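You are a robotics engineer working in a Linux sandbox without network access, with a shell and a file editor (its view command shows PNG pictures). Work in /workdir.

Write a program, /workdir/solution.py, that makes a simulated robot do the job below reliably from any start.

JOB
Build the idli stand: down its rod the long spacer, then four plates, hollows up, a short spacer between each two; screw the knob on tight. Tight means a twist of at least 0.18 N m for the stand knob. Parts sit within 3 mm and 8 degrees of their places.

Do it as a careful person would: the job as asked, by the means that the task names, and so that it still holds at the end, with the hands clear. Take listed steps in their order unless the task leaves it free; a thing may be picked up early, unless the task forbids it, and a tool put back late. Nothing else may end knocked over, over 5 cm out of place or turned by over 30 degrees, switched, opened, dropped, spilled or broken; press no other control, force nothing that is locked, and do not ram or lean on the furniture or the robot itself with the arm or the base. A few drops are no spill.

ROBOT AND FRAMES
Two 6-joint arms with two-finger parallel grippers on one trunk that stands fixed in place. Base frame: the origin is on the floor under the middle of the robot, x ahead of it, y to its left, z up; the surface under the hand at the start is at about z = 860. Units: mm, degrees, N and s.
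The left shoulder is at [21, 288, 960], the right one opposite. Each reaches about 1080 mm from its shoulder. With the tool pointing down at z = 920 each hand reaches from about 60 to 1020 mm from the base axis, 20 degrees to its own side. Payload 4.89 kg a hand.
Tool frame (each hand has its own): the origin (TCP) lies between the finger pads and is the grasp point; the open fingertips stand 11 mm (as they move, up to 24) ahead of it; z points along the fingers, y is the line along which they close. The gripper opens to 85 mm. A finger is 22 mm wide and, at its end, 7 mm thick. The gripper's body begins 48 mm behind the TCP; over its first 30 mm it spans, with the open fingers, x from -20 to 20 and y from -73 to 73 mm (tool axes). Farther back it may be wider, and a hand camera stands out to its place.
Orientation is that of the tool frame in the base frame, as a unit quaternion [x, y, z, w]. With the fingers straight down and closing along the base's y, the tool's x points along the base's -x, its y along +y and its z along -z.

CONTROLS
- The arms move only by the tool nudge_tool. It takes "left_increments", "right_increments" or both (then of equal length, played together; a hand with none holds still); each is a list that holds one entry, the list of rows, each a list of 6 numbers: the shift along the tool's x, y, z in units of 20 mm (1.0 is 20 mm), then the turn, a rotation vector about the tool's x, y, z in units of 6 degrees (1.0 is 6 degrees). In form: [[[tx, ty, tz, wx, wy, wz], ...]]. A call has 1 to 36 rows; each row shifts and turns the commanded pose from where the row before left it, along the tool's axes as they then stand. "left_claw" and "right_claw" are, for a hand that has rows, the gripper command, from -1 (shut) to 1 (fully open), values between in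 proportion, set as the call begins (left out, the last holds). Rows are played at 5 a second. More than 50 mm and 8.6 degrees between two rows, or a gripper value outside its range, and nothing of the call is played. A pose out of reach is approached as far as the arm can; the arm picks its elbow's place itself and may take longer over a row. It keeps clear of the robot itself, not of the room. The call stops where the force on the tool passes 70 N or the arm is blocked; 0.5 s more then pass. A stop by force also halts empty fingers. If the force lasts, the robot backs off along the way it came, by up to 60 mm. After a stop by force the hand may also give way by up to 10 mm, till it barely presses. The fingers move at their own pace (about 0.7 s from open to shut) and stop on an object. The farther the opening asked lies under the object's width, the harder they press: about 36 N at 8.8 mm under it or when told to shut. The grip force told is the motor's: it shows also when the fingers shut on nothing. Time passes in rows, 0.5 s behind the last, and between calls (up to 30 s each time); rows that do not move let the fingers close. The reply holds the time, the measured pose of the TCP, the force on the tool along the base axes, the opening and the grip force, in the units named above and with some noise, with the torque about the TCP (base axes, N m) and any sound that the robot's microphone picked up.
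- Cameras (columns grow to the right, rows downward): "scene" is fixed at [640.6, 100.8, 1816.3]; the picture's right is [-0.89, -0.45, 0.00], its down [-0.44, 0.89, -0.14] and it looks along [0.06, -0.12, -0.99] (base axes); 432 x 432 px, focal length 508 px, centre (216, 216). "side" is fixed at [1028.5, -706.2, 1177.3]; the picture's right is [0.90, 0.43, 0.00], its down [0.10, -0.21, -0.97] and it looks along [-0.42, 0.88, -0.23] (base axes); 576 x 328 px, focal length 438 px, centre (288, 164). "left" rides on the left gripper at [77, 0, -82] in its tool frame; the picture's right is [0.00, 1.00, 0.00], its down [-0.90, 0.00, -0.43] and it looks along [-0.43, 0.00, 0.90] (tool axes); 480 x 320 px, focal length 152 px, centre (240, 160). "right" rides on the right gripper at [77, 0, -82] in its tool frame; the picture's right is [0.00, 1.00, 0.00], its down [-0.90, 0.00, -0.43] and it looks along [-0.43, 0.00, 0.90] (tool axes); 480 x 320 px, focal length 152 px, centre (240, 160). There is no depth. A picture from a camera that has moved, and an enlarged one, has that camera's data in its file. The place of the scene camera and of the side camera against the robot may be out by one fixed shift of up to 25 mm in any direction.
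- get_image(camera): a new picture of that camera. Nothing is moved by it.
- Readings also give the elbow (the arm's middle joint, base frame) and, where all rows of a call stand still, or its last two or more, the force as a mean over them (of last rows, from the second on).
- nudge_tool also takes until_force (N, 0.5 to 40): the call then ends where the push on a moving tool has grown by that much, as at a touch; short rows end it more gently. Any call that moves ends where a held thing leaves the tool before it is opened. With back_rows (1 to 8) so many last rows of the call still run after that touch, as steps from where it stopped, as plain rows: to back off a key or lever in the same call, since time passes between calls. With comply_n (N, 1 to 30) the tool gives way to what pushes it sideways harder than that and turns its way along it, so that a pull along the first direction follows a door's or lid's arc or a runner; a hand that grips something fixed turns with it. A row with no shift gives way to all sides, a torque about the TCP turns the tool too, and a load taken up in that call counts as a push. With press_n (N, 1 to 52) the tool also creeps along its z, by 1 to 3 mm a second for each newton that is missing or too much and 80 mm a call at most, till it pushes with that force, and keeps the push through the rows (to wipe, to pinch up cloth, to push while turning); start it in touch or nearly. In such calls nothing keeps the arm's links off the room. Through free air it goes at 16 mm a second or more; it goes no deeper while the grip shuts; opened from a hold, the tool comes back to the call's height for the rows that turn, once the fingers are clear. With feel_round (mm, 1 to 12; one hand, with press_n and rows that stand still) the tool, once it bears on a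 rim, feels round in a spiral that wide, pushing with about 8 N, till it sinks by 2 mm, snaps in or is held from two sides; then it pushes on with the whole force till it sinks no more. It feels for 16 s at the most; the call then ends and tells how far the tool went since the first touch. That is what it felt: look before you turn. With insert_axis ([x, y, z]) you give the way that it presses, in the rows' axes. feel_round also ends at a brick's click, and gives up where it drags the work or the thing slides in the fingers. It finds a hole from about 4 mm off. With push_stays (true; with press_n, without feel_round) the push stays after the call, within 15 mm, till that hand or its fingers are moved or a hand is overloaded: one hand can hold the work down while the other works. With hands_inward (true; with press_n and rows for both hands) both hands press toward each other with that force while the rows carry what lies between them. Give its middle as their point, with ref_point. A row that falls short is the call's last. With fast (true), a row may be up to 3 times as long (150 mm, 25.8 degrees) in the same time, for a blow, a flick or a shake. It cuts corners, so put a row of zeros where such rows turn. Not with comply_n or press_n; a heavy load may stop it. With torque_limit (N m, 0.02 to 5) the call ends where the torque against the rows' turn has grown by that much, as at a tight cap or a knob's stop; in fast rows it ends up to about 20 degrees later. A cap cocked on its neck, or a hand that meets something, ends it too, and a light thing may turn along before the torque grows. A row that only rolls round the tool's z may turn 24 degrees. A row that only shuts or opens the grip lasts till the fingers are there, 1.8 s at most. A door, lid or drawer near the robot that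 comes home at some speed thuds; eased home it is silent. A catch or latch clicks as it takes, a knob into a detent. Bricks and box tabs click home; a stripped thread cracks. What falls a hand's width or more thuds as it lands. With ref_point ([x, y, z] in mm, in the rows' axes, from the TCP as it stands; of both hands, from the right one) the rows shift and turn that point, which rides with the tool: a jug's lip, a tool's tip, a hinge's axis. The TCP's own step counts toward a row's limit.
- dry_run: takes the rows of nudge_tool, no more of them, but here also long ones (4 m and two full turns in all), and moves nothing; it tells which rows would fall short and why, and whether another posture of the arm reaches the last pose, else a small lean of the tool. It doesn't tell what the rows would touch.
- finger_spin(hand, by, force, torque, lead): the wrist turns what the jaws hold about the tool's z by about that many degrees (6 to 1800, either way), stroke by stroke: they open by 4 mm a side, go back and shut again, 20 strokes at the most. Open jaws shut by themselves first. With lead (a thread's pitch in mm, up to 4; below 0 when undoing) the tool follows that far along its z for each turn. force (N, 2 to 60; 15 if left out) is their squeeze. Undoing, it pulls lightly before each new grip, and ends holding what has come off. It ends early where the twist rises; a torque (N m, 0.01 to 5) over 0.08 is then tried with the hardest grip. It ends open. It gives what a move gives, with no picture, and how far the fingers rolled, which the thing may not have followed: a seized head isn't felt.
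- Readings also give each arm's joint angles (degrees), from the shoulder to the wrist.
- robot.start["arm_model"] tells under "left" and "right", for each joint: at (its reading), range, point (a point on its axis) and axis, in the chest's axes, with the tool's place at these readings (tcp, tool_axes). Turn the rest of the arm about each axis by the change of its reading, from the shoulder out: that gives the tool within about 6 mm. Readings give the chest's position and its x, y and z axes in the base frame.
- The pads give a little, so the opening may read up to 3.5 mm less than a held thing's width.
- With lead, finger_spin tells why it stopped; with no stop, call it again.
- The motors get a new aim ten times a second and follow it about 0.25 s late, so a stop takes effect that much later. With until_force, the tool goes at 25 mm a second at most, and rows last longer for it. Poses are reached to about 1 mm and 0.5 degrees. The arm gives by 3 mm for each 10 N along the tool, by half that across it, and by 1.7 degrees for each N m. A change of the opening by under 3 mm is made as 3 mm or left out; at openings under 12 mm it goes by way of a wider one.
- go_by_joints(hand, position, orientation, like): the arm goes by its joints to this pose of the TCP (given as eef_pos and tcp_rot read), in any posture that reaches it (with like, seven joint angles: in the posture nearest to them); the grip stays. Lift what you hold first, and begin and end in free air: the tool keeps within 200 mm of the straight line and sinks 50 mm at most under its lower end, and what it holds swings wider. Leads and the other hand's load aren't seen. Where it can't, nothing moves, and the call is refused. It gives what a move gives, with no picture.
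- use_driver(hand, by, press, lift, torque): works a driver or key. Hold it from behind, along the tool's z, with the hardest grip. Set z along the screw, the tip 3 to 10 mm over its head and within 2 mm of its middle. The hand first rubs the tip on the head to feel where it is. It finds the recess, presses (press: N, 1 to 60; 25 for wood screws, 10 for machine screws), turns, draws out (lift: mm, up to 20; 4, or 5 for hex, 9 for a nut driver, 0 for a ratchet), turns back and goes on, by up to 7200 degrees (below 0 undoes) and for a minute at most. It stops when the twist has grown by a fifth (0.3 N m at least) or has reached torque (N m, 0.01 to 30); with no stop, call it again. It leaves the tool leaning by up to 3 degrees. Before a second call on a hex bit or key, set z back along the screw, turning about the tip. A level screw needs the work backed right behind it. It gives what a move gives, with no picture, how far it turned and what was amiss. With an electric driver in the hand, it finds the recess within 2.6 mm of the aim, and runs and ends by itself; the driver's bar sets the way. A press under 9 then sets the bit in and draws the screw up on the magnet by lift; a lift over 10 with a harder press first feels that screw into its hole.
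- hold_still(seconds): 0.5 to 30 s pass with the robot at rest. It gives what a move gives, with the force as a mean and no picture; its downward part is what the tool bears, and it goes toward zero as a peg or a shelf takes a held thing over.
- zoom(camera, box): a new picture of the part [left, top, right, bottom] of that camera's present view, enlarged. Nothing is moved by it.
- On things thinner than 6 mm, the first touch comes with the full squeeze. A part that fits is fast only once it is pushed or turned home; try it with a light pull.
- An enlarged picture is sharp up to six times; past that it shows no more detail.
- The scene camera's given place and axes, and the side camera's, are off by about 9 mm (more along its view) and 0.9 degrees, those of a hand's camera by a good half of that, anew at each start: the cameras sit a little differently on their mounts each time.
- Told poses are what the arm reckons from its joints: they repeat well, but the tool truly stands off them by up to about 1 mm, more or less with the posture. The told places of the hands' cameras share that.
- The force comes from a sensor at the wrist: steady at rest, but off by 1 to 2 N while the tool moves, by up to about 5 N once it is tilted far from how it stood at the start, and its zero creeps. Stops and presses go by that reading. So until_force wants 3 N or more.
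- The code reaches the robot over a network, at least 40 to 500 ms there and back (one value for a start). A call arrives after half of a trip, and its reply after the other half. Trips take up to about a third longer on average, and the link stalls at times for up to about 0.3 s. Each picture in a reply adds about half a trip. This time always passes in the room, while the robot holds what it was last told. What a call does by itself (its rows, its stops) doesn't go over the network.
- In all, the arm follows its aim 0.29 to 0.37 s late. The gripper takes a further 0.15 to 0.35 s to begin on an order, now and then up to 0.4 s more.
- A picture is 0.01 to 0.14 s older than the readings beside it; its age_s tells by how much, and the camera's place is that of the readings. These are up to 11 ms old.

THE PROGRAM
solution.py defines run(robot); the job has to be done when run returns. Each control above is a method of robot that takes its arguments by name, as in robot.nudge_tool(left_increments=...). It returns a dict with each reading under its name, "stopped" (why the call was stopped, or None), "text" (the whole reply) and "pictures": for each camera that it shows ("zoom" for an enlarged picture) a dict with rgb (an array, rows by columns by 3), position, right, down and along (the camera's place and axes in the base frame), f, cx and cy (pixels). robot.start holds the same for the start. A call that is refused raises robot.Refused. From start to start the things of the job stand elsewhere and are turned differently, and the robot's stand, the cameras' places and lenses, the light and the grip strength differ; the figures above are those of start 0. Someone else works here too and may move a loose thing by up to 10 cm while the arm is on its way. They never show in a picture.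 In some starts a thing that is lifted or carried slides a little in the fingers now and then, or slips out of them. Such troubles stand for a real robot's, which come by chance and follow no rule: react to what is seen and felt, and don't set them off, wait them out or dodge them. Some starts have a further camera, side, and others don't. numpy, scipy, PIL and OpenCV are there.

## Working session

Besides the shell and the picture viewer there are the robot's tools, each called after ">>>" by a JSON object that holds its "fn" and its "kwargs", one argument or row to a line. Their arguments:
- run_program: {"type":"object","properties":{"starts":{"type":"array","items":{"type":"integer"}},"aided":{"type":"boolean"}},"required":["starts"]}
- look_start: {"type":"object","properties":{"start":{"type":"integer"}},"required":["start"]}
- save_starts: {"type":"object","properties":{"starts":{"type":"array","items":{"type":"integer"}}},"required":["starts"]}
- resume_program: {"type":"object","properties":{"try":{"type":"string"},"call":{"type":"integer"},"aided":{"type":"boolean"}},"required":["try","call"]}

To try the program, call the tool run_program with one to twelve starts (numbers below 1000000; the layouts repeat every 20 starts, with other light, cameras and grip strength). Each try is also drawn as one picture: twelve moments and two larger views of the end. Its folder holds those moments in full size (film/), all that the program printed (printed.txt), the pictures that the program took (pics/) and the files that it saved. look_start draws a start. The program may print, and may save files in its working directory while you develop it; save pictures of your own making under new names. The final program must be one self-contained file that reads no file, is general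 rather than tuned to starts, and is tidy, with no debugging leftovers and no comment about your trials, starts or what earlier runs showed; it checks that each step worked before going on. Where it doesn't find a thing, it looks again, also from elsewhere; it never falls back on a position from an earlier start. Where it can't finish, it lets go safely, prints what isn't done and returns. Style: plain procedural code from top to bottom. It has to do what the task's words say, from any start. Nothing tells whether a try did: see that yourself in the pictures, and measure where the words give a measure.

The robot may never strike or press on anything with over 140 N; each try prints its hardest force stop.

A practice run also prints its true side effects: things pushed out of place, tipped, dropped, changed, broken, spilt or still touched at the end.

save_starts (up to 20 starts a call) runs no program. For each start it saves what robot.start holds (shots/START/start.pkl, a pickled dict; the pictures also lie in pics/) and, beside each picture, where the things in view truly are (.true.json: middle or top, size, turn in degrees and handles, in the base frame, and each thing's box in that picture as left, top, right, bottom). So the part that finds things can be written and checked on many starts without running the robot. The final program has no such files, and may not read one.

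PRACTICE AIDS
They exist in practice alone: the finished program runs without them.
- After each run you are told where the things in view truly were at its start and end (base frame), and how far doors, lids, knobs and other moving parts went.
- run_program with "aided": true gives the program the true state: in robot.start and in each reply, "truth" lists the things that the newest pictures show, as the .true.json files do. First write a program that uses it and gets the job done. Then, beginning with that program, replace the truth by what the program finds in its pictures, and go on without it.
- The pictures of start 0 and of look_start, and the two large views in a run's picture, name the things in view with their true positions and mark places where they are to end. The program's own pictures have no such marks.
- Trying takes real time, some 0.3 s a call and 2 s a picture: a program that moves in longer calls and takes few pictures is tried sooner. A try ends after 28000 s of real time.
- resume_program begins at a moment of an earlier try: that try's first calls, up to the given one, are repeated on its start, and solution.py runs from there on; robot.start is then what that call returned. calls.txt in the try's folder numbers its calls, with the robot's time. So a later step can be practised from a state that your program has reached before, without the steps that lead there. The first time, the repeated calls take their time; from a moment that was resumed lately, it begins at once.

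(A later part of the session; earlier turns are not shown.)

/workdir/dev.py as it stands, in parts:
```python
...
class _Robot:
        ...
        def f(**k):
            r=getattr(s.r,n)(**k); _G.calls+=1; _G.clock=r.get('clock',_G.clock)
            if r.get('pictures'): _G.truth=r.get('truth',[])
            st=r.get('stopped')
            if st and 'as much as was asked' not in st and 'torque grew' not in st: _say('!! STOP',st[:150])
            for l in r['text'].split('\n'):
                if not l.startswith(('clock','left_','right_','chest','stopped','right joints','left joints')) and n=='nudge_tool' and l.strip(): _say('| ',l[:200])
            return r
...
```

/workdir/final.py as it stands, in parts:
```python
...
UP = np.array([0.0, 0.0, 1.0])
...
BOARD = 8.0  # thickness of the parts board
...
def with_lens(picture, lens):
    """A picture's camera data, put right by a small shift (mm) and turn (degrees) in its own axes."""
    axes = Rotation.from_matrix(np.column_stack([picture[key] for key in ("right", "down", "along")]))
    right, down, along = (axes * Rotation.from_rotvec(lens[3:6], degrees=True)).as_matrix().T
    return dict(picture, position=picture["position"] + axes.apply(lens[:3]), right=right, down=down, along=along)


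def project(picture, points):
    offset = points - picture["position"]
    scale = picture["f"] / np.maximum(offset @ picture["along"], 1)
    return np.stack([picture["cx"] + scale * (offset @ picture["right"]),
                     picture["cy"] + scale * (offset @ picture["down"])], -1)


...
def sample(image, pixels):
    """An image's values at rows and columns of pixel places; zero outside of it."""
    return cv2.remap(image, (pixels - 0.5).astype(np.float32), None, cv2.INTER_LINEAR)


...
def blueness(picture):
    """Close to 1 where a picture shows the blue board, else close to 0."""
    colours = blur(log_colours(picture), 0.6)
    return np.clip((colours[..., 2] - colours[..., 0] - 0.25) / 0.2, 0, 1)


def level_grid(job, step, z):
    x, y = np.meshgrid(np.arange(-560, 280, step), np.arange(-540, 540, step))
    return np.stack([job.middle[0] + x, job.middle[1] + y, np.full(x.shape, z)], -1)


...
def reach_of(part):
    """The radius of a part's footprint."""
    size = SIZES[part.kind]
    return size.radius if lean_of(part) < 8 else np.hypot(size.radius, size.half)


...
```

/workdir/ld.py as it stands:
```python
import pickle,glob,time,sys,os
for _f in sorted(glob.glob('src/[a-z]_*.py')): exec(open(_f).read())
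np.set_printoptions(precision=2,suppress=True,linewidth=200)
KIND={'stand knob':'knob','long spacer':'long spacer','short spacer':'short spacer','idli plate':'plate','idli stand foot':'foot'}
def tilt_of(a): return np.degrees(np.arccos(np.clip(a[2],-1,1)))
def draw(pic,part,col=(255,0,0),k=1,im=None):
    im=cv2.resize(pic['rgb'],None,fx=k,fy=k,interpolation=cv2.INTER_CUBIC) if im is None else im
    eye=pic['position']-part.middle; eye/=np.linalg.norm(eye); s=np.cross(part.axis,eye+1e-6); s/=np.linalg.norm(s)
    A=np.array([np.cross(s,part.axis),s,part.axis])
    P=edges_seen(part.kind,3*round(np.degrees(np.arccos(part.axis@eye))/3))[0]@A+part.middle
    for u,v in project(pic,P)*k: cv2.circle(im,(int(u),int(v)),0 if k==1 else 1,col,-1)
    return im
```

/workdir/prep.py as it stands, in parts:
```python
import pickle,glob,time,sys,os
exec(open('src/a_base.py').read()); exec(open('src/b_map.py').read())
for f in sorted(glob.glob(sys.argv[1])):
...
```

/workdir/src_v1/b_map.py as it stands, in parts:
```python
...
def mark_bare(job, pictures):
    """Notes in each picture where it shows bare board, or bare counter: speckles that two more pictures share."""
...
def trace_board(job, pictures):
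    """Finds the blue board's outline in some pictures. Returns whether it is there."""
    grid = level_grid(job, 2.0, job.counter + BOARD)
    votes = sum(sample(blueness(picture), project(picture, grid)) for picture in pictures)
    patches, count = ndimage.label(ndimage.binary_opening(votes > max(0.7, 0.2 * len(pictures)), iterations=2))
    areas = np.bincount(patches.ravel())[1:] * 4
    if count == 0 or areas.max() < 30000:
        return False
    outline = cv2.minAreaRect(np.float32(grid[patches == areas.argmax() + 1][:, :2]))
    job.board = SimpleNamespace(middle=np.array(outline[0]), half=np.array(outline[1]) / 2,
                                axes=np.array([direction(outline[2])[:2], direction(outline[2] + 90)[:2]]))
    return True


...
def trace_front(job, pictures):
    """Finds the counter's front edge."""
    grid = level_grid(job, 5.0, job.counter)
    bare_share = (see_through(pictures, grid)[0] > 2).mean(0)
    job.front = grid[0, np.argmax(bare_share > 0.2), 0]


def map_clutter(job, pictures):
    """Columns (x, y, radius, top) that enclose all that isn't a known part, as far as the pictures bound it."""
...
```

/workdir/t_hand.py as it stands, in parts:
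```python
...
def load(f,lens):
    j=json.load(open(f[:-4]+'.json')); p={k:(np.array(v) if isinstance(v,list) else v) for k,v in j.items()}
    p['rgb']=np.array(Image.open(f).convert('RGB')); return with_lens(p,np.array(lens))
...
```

View /workdir/runs/015_start41/film.png

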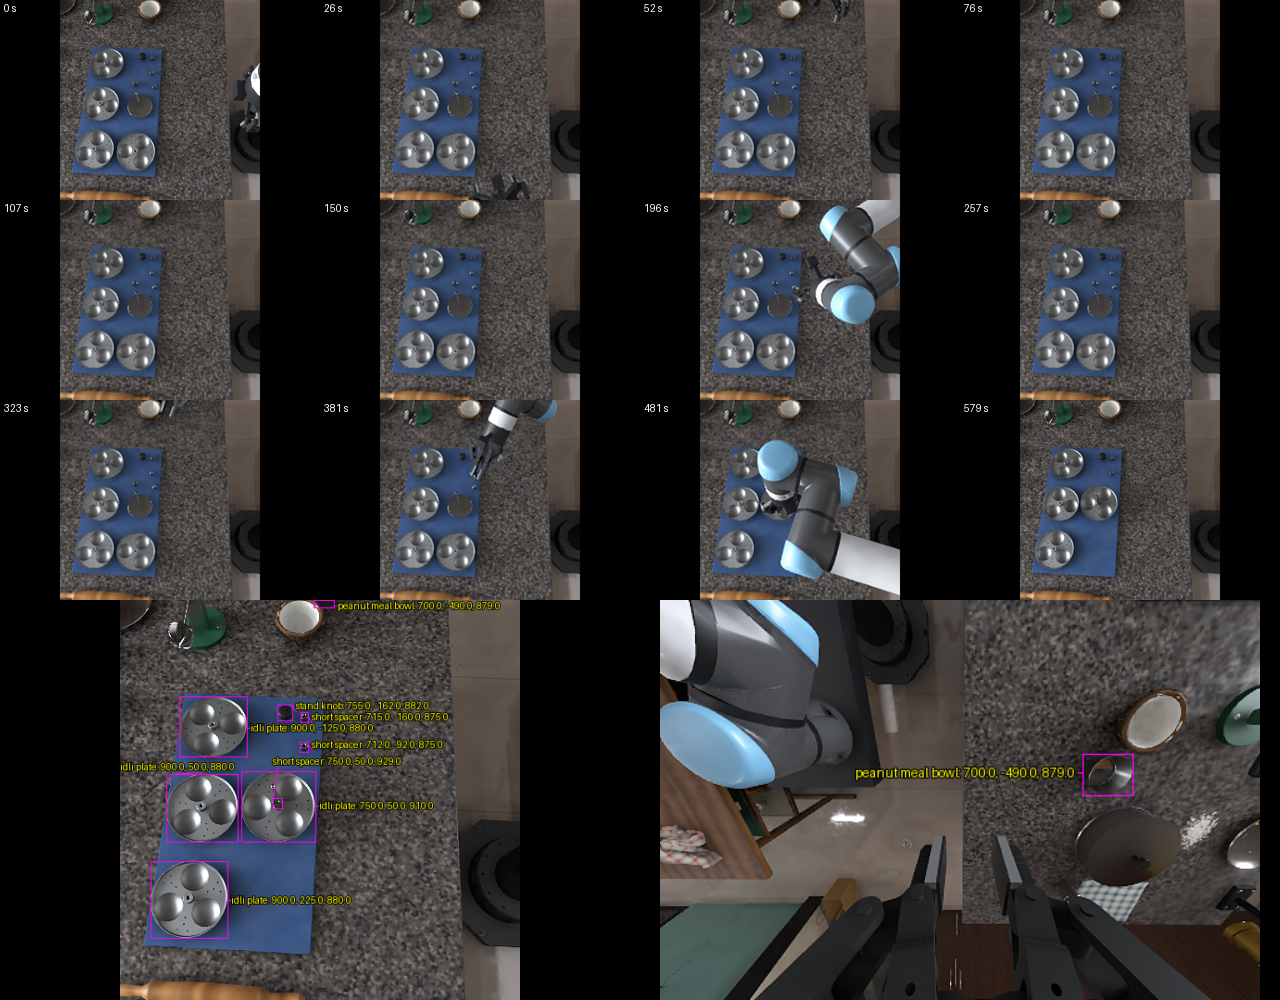

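```bash
cd /workdir && cat >> ld.py <<'E'
import json,re
from PIL import Image
def loadpic(f,lens=None):
    j=json.load(open(f[:-4]+'.json')); p={k:(np.array(v) if isinstance(v,list) else v) for k,v in j.items()}
    p['rgb']=np.array(Image.open(f).convert('RGB')); return p if lens is None else with_lens(p,np.array(lens))
def runinfo(d):
    t=open(d+'/log.txt').read(); lens={};cs=[]
    for n,l,c in re.findall(r'calibrate (\w+) = None (\[.*\]) ([\d.]+)',t): lens[n]=eval(l); cs.append(float(c))
    m=re.search(r'trace_board \(pic,pic\) = True \(array\((\[.*?\])\)',t); mid=np.array(eval(m.group(1)))
    fs=[f for f in sorted(glob.glob(d+'/pics/*.png'),key=lambda f:int(os.path.basename(f).split('_')[0])) if re.search('(left|right).png',f) and '/000_' not in f]
    pics=[loadpic(f,lens[f.split('_')[-1][:-4]]) for f in fs]
    job=SimpleNamespace(counter=np.mean(cs),middle=mid,done=[],parts=[],rod=None)
    return job,pics,lens
E
cat > t_board.py <<'E'
from ld import *
ims=[]
for s in (41,43,51,40):
    job,pics,lens=runinfo(f'runs/015_start{s}'); pics=pics[2:16]
    grid=level_grid(job,2.0,job.counter+BOARD)
    votes=sum(sample(blueness(p),project(p,grid)) for p in pics)
    ims.append(np.hstack([np.clip(votes/10*255,0,255).astype(np.uint8)[:,150:],(votes>2.8).astype(np.uint8)[:,150:]*255]))
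cv2.imwrite('v/m.png',np.vstack([np.hstack(ims[:2]),np.hstack(ims[2:])]))
E
python3 t_board.py
```

```text
(no output)
```

View /workdir/v/m.png

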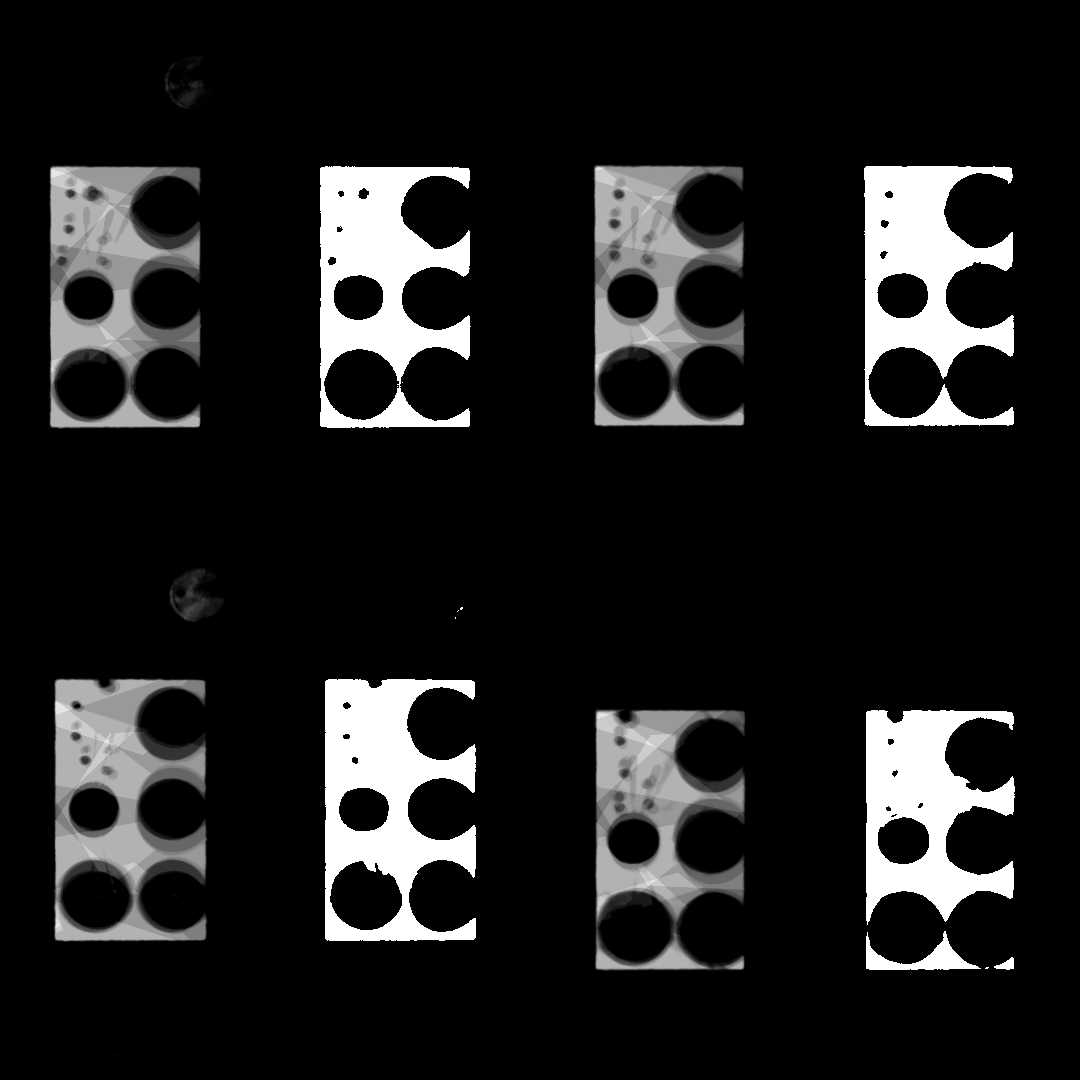

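```bash
cd /workdir && python3 - <<'E'
def sub(path, old, new):
    s=open(path).read(); assert s.count(old)==1,(path,old,s.count(old)); open(path,'w').write(s.replace(old,new))
sub('src/b_map.py','''    patches, count = ndimage.label(ndimage.binary_opening(votes > max(0.7, 0.2 * len(pictures)), iterations=2))
    areas = np.bincount(patches.ravel())[1:] * 4
    if count == 0 or areas.max() < 30000:
        return False
''','''    blue = ndimage.binary_opening(votes > max(0.7, 0.2 * len(pictures)), iterations=2)
    patches = ndimage.label(ndimage.binary_dilation(blue, iterations=20))[0] * blue  # the plates cut the blue apart
    areas = np.bincount(patches.ravel(), minlength=2)[1:] * 4
    if areas.max() < 30000:
        return False
''')
E
cat > t_clut.py <<'E'
from ld import *
def known(d):
    parts=[]
    for l in open(d+'/log.txt'):
        if 'map_clutter' in l: break
        m=re.search(r'enlist ([a-z ]+)@\[(.*?)\] lean.*= True',l)
        if m: parts.append(SimpleNamespace(kind=m.group(1),middle=np.array(m.group(2).split(),float),axis=UP))
        m=re.search(r'rod@\[(.*?)\]',l)
        if m: rod=np.array(m.group(1).split(),float)
    return rod,parts
def prep(d):
    job,pics,lens=runinfo(d); pics=pics[2:16]
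    mark_bare(job,pics); trace_board(job,pics); trace_front(job,pics); job.rod,job.parts=known(d); map_clutter(job,pics)
    return job,pics
def show(job):
    im=np.zeros((540,420,3),np.uint8); o=job.middle-[560,540]
    P=lambda p:tuple(int(v) for v in (p[:2]-o)/2)
    for c in job.clutter:
        h=c[3]-job.counter; cv2.circle(im,P(c),3,tuple(int(v) for v in cv2.applyColorMap(np.uint8([[min(255,h*1.2)]]),cv2.COLORMAP_JET)[0,0]),-1)
    for p in job.parts: cv2.circle(im,P(p.middle),int(reach_of(p)/2),(255,255,255),1)
    cv2.circle(im,P(job.rod),24,(0,255,255),1)
    cv2.polylines(im,[np.array([P(job.board.middle+(job.board.half*s)@job.board.axes) for s in ((1,1),(1,-1),(-1,-1),(-1,1))])],True,(255,128,0))
    return im
if __name__=='__main__':
    ims=[]
    for s in (41,43,51,40,44,58):
        job,pics=prep(f'runs/015_start{s}'); print(s,job.board.middle,job.board.half); ims.append(show(job))
    cv2.imwrite('v/m.png',np.vstack([np.hstack(ims[:3]),np.hstack(ims[3:])]))
E
python3 t_clut.py
```

```text
41 [825.  48.] [150. 261.]
43 [772. 100.] [149. 259.]
51 [824.2  99.1] [261. 150.]
40 [825.2  49.8] [148. 259.]
44 [674.   1.] [260. 149.]
58 [824. 199.] [260. 150.]
```

View /workdir/v/m.png

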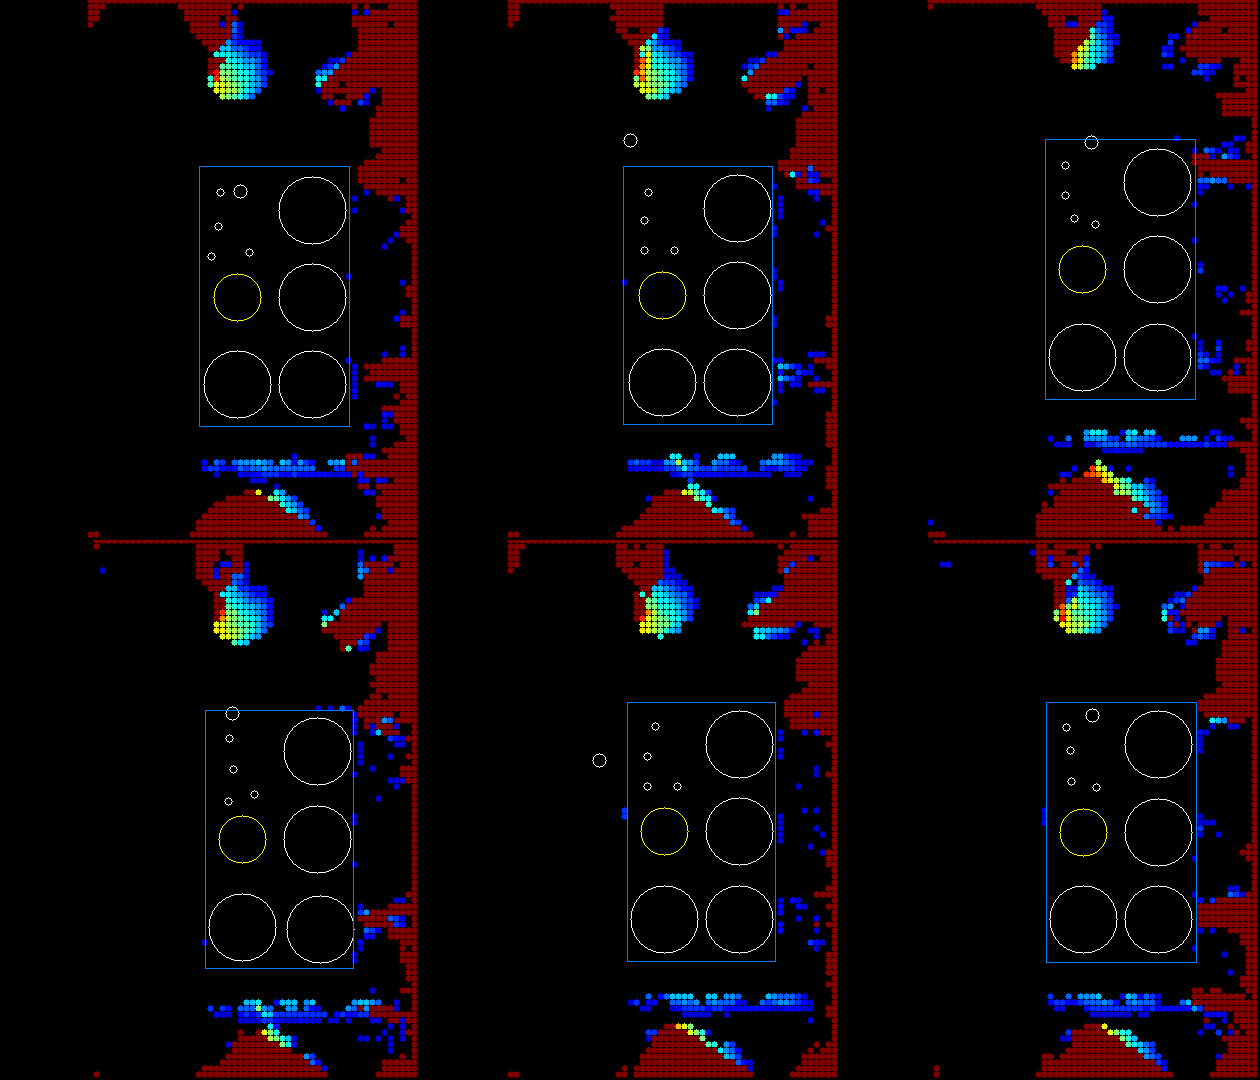

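```bash
cd /workdir && grep -h -B2 "in_hand = None" runs/015_start*/log.txt | grep "fit_near\|> in_hand" | cut -c1-170; echo; grep -h -B1 "in_hand = \[" runs/015_start*/log.txt | grep "fit_near" | cut -c14-170 | sed 's/- fit_near [a-z ]* = //' | awk '{print}' | sed 's/@\[[^]]*\]//' | sort | head -70; echo; grep -h "fit_near rod" runs/015_start*/log.txt | sed 's/.*fit/fit/' | tr '\n' ' '
```

```text
 133   304   > in_hand right
 134   304     - fit_near long spacer = long spacer@[ 746.8  -27.3 1060.5] lean6.1 fit1.59 (err[ 0.8  0.7 -0.5] T1)  
 239   486   > in_hand right
 240   486     - fit_near hub = hub@[ 565.9 -129.1 1052.6] lean0.0 fit1.37 (err[-0.1 -0.1  0.6] T1)  
 398   870   > in_hand left
 399   870     - fit_near hub = hub@[ 504.8   98.3 1046.9] lean0.0 fit1.22 (err[-0.2 -0.7 -4.1] T0)  
 212   421   > in_hand right
 213   421     - fit_near hub = hub@[ 614.7 -129.7 1054. ] lean0.0 fit1.46 (err[ 0.7  1.3 -3. ] T0)  
 131   269   > in_hand right
 132   269     - fit_near long spacer = long spacer@[ 708.9   71.5 1056.5] lean5.0 fit1.53 (err[-0.1  0.5 -4.5] T0)  
 441   930   > in_hand left
 442   930     - fit_near short spacer = short spacer@[ 634.3  191.  1065.7] lean4.0 fit1.70 (err[-0.7 -1.  -1.3] T0)  

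  hub lean0.0 fit1.38 (err[ 0.1  0.6 -0.4] T0)  
  hub lean0.0 fit1.44 (err[-0.7  0.4 -1.1] T0)  
  hub lean0.0 fit1.46 (err[0.2 0.2 0.4] T1)  
  hub lean0.0 fit1.47 (err[-0.7  1.5 -3.4] T0)  
  hub lean0.0 fit1.49 (err[-0.7 -0.7 -2.3] T0)  
  hub lean0.0 fit1.51 (err[ 1.2 -0.9 -1.7] T0)  
  hub lean0.0 fit1.52 (err[-0.3 -0.6 -2.5] T0)  
  hub lean0.0 fit1.54 (err[-0.4 -1.1 -2.8] T0)  
  hub lean0.0 fit1.54 (err[-0.7 -0.9 -1.5] T0)  
  hub lean0.0 fit1.55 (err[-0.6  0.3 -1.6] T0)  
  hub lean0.0 fit1.56 (err[-0.7 -0.4 -2.3] T0)  
  hub lean0.0 fit1.57 (err[-0.2 -0.3 -1. ] T1)  
  hub lean0.0 fit1.57 (err[-0.3 -1.1 -0.7] T1)  
  hub lean0.0 fit1.61 (err[0.2 0.2 0.4] T1)  
  hub lean0.0 fit1.62 (err[ 0.4 -0.3 -2.5] T0)  
  hub lean0.0 fit1.64 (err[-0.2 -0.2 -4. ] T0)  
  hub lean0.0 fit1.64 (err[-0.5 -1.  -4.5] T0)  
  hub lean0.0 fit1.71 (err[-1.  -0.6 -4. ] T0)  
  hub lean0.0 fit1.74 (err[-0.5 -0.3 -1.8] T0)  
  hub lean0.0 fit1.78 (err[ 0.2 -0.1 -3. ] T0)  
  knob lean1.6 fit1.09 (err[-0.1  0.4 -0.1] T1)  
  knob lean2.1 fit1.09 (err[-0.1 -0.7 -0.1] T0)  
  knob lean2.1 fit1.17 (err[ 0.1 -0.2 -0.5] T0)  
  knob lean2.2 fit1.03 (err[ 0.2 -0.  -1.4] T0)  
  long spacer lean0.0 fit1.48 (err[-0.3  0.4 -2.3] T0)  
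  long spacer lean0.0 fit1.48 (err[-0.5 -0.2  0.7] T0)  
  long spacer lean0.0 fit1.70 (err[-0.3  0.8 -2.5] T1)  
  long spacer lean0.7 fit1.67 (err[ 0.7  0.1 -2.2] T1)  
  long spacer lean1.0 fit1.62 (err[-0.1 -0.4 -2.6] T0)  
  long spacer lean1.4 fit1.52 (err[-0.3  1.2 -2. ] T2)  
  long spacer lean1.5 fit1.42 (err[-0.5  1.5 -5.7] T1)  
  short spacer lean0.7 fit1.58 (err[ 0.6  0.2 -0.6] T0)  
  short spacer lean0.7 fit1.73 (err[0.3 0.2 0.4] T0)  
  short spacer lean0.7 fit1.77 (err[-0.5 -0.5 -2. ] T0)  
  short spacer lean1.0 fit1.62 (err[-1.3  0.5 -0.9] T1)  
  short spacer lean1.4 fit1.69 (err[-1.4  0.2  1.5] T1)  
  short spacer lean1.9 fit1.63 (err[-0.1 -0.4  0.6] T0)  
  short spacer lean2.0 fit1.49 (err[-0.5  1.8 -4.5] T0)  
  short spacer lean2.0 fit1.62 (err[-0.5  1.2 -0.6] T0)  
  short spacer lean2.0 fit1.62 (err[-0.7  0.5  0.3] T1)  
  short spacer lean2.1 fit1.50 (err[-0.3  2.3 -6. ] T0)  
  short spacer lean2.3 fit1.70 (err[ 0.6  0.9 -2.5] T0)  
  short spacer lean2.7 fit1.67 (err[-0.2 -0.6 -1.7] T0)  
  short spacer lean3.0 fit1.61 (err[-0.3  0.7 -0.6] T0)  
  short spacer lean3.0 fit1.66 (err[ 0.3  0.9 -3.4] T0)  
  short spacer lean3.7 fit1.67 (err[-0.4 -0.8 -1.2] T0)  

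fit1.02 (err[-0.1  0.2 -0.4] T0)   fit1.22 (err[ 0.6 -0.8 -0.4] T0)   fit1.08 (err[-0.3  0.4 -0.4] T0)   fit0.99 (err[ 0.3  0.  -0.4] T0)   fit1.08 (err[-0.1 -0.1 -0.4] T0)   fit0.98 (err[ 0.  -0.1 -0.4] T0)   fit0.91 (err[ 0.4 -0.4 -0.4] T0)   fit0.67 (err[ 0.2  0.  -0.4] T0)   fit0.95 (err[-0.2 -0.2 -0.3] T0)   fit0.91 (err[-0.3  0.3 -0.3] T0)   fit0.63 (err[-0.4  0.  -0.3] T0)   fit1.09 (err[ 0.   0.4 -0.3] T0)   fit1.17 (err[-0.1  0.4 -0.3] T0)   fit0.79 (err[-0.4  0.4 -0.3] T0)   fit1.37 (err[-0.3  0.6 -0.3] T0)   fit1.25 (err[-0.4  0.7 -0.3] T0)   fit0.87 (err[-0.3  0.3 -0.3] T0)   fit0.87 (err[-0.7  0.6 -0.3] T0)   fit0.93 (err[-0.3  0.4 -0.3] T0)   fit0.91 (err[-0.5  0.8 -0.3] T0)   fit1.01 (err[-0.5  0.9 -0.3] T0)   fit0.87 (err[-0.1  0.3 -0.3] T0)   fit0.68 (err[-0.1 -0.2 -0.3] T0)   fit0.82 (err[-0.5 -1.2 -0.7] T0)   fit0.91 (err[-0.2  0.1 -0.7] T0)   fit1.11 (err[-0.5 -0.8 -0.7] T0)   fit0.83 (err[ 0.1  0.2 -0.7] T0)   fit1.11 (err[-0.2 -0.9 -0.7] T0)   fit0.67 (err[ 0.4  0.4 -0.7] T0)   fit0.77 (err[-0.1  0.4 -0. ] T0)   fit0.86 (err[-0.3  0.4 -0. ] T0)   fit1.23 (err[-0.4  0.8 -0. ] T0)   fit0.64 (err[-0.5  0.4 -0. ] T0)   fit1.03 (err[-0.2 -0.2 -0. ] T0)   fit0.84 (err[-0.2 -0.2 -0. ] T0)   fit0.79 (err[-0.8  0.1 -0. ] T0)   fit1.19 (err[-0.8  0.6 -0. ] T0)   fit0.99 (err[-0.8  0.3 -0. ] T0)   fit1.24 (err[-0.8  0.8 -0. ] T0)   fit0.66 (err[-0.6  0.2 -0. ] T0)   fit0.92 (err[-0.3 -0.6 -0.4] T0)   fit1.05 (err[-1.2  0.8 -0.4] T0)   fit1.05 (err[-1.   0.7 -0.4] T0)   fit0.82 (err[-0.2 -0.6 -0.4] T0)   fit1.01 (err[-0.2 -0.6 -0.4] T0)   fit0.91 (err[-1.   1.1 -0.4] T0)   fit0.97 (err[ 0.4 -0.6 -0.4] T0)   fit0.71 (err[-0.4  0.8 -0.4] T0)   fit0.86 (err[ 0.3 -1.1 -0.4] T0)   fit0.99 (err[ 0.  -1.2 -0.4] T0)   fit1.01 (err[ 0.2 -1.1 -0.4] T0)   fit1.01 (err[ 0.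  -0.8 -0.4] T0)   fit0.76 (err[-0.1 -0.7 -0.4] T0)   fit1.00 (err[-0.3 -0.6  0.3] T0)   fit1.08 (err[-0.9  0.9  0.3] T0)   fit1.19 (err[-0.7  0.5  0.3] T0)   fit1.02 (err[-0.7  0.8  0.3] T0)   fit1.18 (err[-0.7  0.5  0.3] T0)   fit0.85 (err[-0.5  1.2  0.3] T0)   fit0.95 (err[-0.5  1.3  0.3] T0)   fit0.73 (err[ 0.2 -0.6  0.3] T0)   fit0.92 (err[-0.6  1.1  0.3] T0)   fit1.12 (err[-0.6  1.   0.3] T0)   fit0.53 (err[ 0.1 -0.8  0.3] T0)   fit0.72 (err[ 0.3 -0.5  0.3] T0)   fit0.59 (err[-0.6  0.7  0.3] T0)   
```

```bash
cd /workdir && grep -h "lower_on_rod" runs/015_start*/log.txt | awk '{print $7}' | tr '\n' ' '; echo; for s in 44 54 52 58; do awk '/> thread|> screw_on/{n=0} /- feel/{n++} /lower_on_rod/{printf "%d ", n}' runs/015_start$s/log.txt; echo; done; grep -h -B1 "is_seated = " runs/015_start*/log.txt | grep fit_near | sed 's/.*- fit_near [a-z ]* = //; s/@\[[^]]*\]//' | sort | tr '\n' ';'; echo; sed -n '/^ 47[0-9] /,/^ 48[0-3] /p' runs/015_start58/log.txt | cut -c1-170; grep -h "twist 4\|regrip" runs/015_start58/log.txt | cut -c1-140 | tail -12
```

```text
-2.50 0.79 -2.31 1.17 -1.10 1.03 5.52 0.11 0.02 0.81 0.51 0.60 -0.03 1.01 -1.37 1.22 -0.51 1.48 -3.03 -1.66 0.12 -2.74 0.14 -0.65 0.59 -2.69 0.29 0.28 -5.37 1.42 -6.75 1.50 -4.77 1.42 -1.07 1.19 1.41 -2.59 -0.74 0.84 0.51 -1.69 1.69 -1.11 -0.36 0.23 
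1 10 1 1 1 1 1 1 1 
1 1 4 1 2 1 1 1 1 
1 1 2 1 2 1 1 1 1 
1 1 1 1 1 1 1 1 1 
hub lean0.0 fit0.90 (err[ 0.  0. -1.] T0)  ;hub lean0.0 fit0.92 (err[ 0.4 -0.4  0. ] T0)  ;hub lean0.0 fit0.92 (err[-0.9 -1.1  0.1] T0)  ;hub lean0.0 fit0.93 (err[ 0.  -1.1 -0.2] T0)  ;hub lean0.0 fit0.93 (err[-0.4 -0.4 -0. ] T0)  ;hub lean0.0 fit0.96 (err[0.  0.2 0.7] T0)  ;hub lean0.0 fit0.98 (err[-0.2 -0.8 -0.1] T0)  ;hub lean0.0 fit0.98 (err[-0.4 -0.1 -1.1] T0)  ;hub lean0.0 fit0.99 (err[ 0.  -0.4 -1.7] T0)  ;hub lean0.0 fit1.00 (err[-0.4 -0.1 -1.2] T0)  ;hub lean0.0 fit1.02 (err[-0.2 -0.1  0. ] T0)  ;hub lean0.0 fit1.02 (err[-0.3 -0.3 -0.6] T0)  ;hub lean0.0 fit1.03 (err[ 0.1 -0.5  0.4] T0)  ;hub lean0.0 fit1.06 (err[ 0.1 -0.8  0.1] T0)  ;hub lean0.0 fit1.08 (err[-0.2  0.7 -0.4] T0)  ;hub lean0.0 fit1.14 (err[-0.2  0.3 -0.7] T0)  ;hub lean0.0 fit1.14 (err[-0.2 -0.4 -0.8] T0)  ;hub lean0.0 fit1.15 (err[-0.  -0.5 -0.9] T0)  ;hub lean0.0 fit1.22 (err[-0.7 -0.7 -1.1] T0)  ;hub lean0.0 fit1.22 (err[-0.8  0.4 -0.4] T0)  ;knob lean0.0 fit0.84 (err[-0.2  0.4 -1.2] T0)  ;knob lean0.0 fit0.84 (err[-0.4  0.4 -1.4] T0)  ;knob lean0.0 fit0.92 (err[-0.9 -0.2 -0.8] T0)  ;knob lean0.0 fit0.94 (err[-0.8 -0.1 -0.1] T0)  ;long spacer lean0.0 fit0.75 (err[-0.3  0.1 -0.5] T0)  ;long spacer lean0.0 fit0.78 (err[ 0.3 -0.1  0.2] T0)  ;long spacer lean0.0 fit0.80 (err[-0.6 -0.2  0.8] T0)  ;long spacer lean0.0 fit0.85 (err[-0.2 -0.8 -0.5] T0)  ;long spacer lean0.0 fit0.86 (err[ 0.   0.1 -0. ] T0)  ;long spacer lean0.0 fit0.89 (err[ 0.   0.4 -0.4] T0)  ;long spacer lean0.0 fit0.94 (err[-0.5 -0.8 -0.5] T0)  ;short spacer lean0.0 fit0.82 (err[-0.2 -0.9 -0.2] T0)  ;short spacer lean0.0 fit0.86 (err[-0.8 -0.9  0.1] T0)  ;short spacer lean0.0 fit0.88 (err[-1.  -0.5 -0.3] T0)  ;short spacer lean0.0 fit0.90 (err[ 0.  -0.3 -1.3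] T0)  ;short spacer lean0.0 fit0.92 (err[-0.2 -0.9 -0.5] T0)  ;short spacer lean0.0 fit0.93 (err[-0.1 -0.4  0.1] T0)  ;short spacer lean0.0 fit0.98 (err[-0.3 -0.3 -1.1] T0)  ;short spacer lean0.0 fit0.99 (err[-0.6 -0.2 -0.7] T0)  ;short spacer lean0.0 fit1.00 (err[ 0.2  0.  -1.4] T0)  ;short spacer lean0.0 fit1.01 (err[0.3 0.1 0. ] T0)  ;short spacer lean0.0 fit1.05 (err[-0.8  0.1 -1. ] T0)  ;short spacer lean0.0 fit1.07 (err[ 0.2 -0.1 -0.8] T0)  ;short spacer lean0.0 fit1.09 (err[-0.7 -0.7 -0.4] T0)  ;short spacer lean0.0 fit1.11 (err[-0.8  0.3 -0.7] T0)  ;short spacer lean0.0 fit1.15 (err[-0.5 -0.2 -0.8] T0)  ;
 470  1249   - feel [742.1  16.1 938.2 -60.    0. ] = 0.25 at[743.1  15.3 938. ] F[-0.1  0.4 -0.2] Tz0.01 op53.9 
 471  1249   - fit_near knob = knob@[742.6  14.8 882.5] lean0.0 fit1.08 (err[-0.4 -1.2  0.5] T0)  
 474  1256   - feel [742.6  14.8 903.2 -60.    0. ] = 0.20 at[743.3  14.2 902.7] F[-0.3  0.3 -0.8] Tz0.02 op42.0 
 476  1262 < pick_up = True  
 476  1262 > screw_on  left
 480  1273   - fit_near rod = rod@[ 750.1  199.2 1021.5] lean0.0 fit0.53 (err[ 0.1 -0.8  0.3] T0)  
 578  1524   - regrip [ 749.4  200.7 1051.6  -30.     0. ] = 0.01 at[ 749.4  200.4 1053.1] F[-1.5 -1.1 -0.4] Tz0.00 op28.4 
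 585  1547   - regrip [ 749.4  200.7 1052.1  -30.     0. ] = 0.00 at[ 749.2  200.8 1051.3] F[-1.6 -0.5 -0.4] Tz0.00 op28.4 
 592  1571   - regrip [ 749.4  200.7 1050.6  -30.     0. ] = 0.00 at[ 749.6  200.5 1048.9] F[-0.4 -0.4 -0.5] Tz0.00 op28.7 
 599  1595   - regrip [ 749.4  200.7 1048.2  -30.     0. ] = 0.01 at[ 749.5  200.4 1047. ] F[-0.9 -1.4 -0.9] Tz0.01 op28.4 
 606  1618   - regrip [ 749.4  200.7 1047.2  -30.     0. ] = 0.00 at[ 750.   200.6 1046.3] F[-0.6  0.7 -0.8] Tz0.00 op28.4 
 607  1619   - twist 4 = None at[ 750.1  200.4 1046.2] F[-0.6  0.7 20.7] Tz0.17 op28.4 
 608  1621   - twist 4 = None at[ 750.   200.4 1046.2] F[-1.2  0.9 24.3] Tz0.19 op28.4 
 609  1622   - twist 4 = None at[ 750.1  200.3 1046.1] F[-1.3  1.1 25.6] Tz0.22 op28.4 
 610  1624   - twist 4 = None at[ 750.1  200.4 1046.1] F[-2.1  0.2 26.1] Tz0.18 op28.4 
 611  1625   - twist 4 = None at[ 750.1  200.4 1046.1] F[-1.6  0.8 26.4] Tz0.24 op28.4 
 612  1626   - twist 4 = None at[ 750.1  200.3 1046.1] F[-1.3  1.2 25.5] Tz0.31 op28.4 
 613  1628   - twist 4 = None at[ 750.2  200.3 1046. ] F[-1.7  1.  26.9] Tz0.34 op28.4 
```

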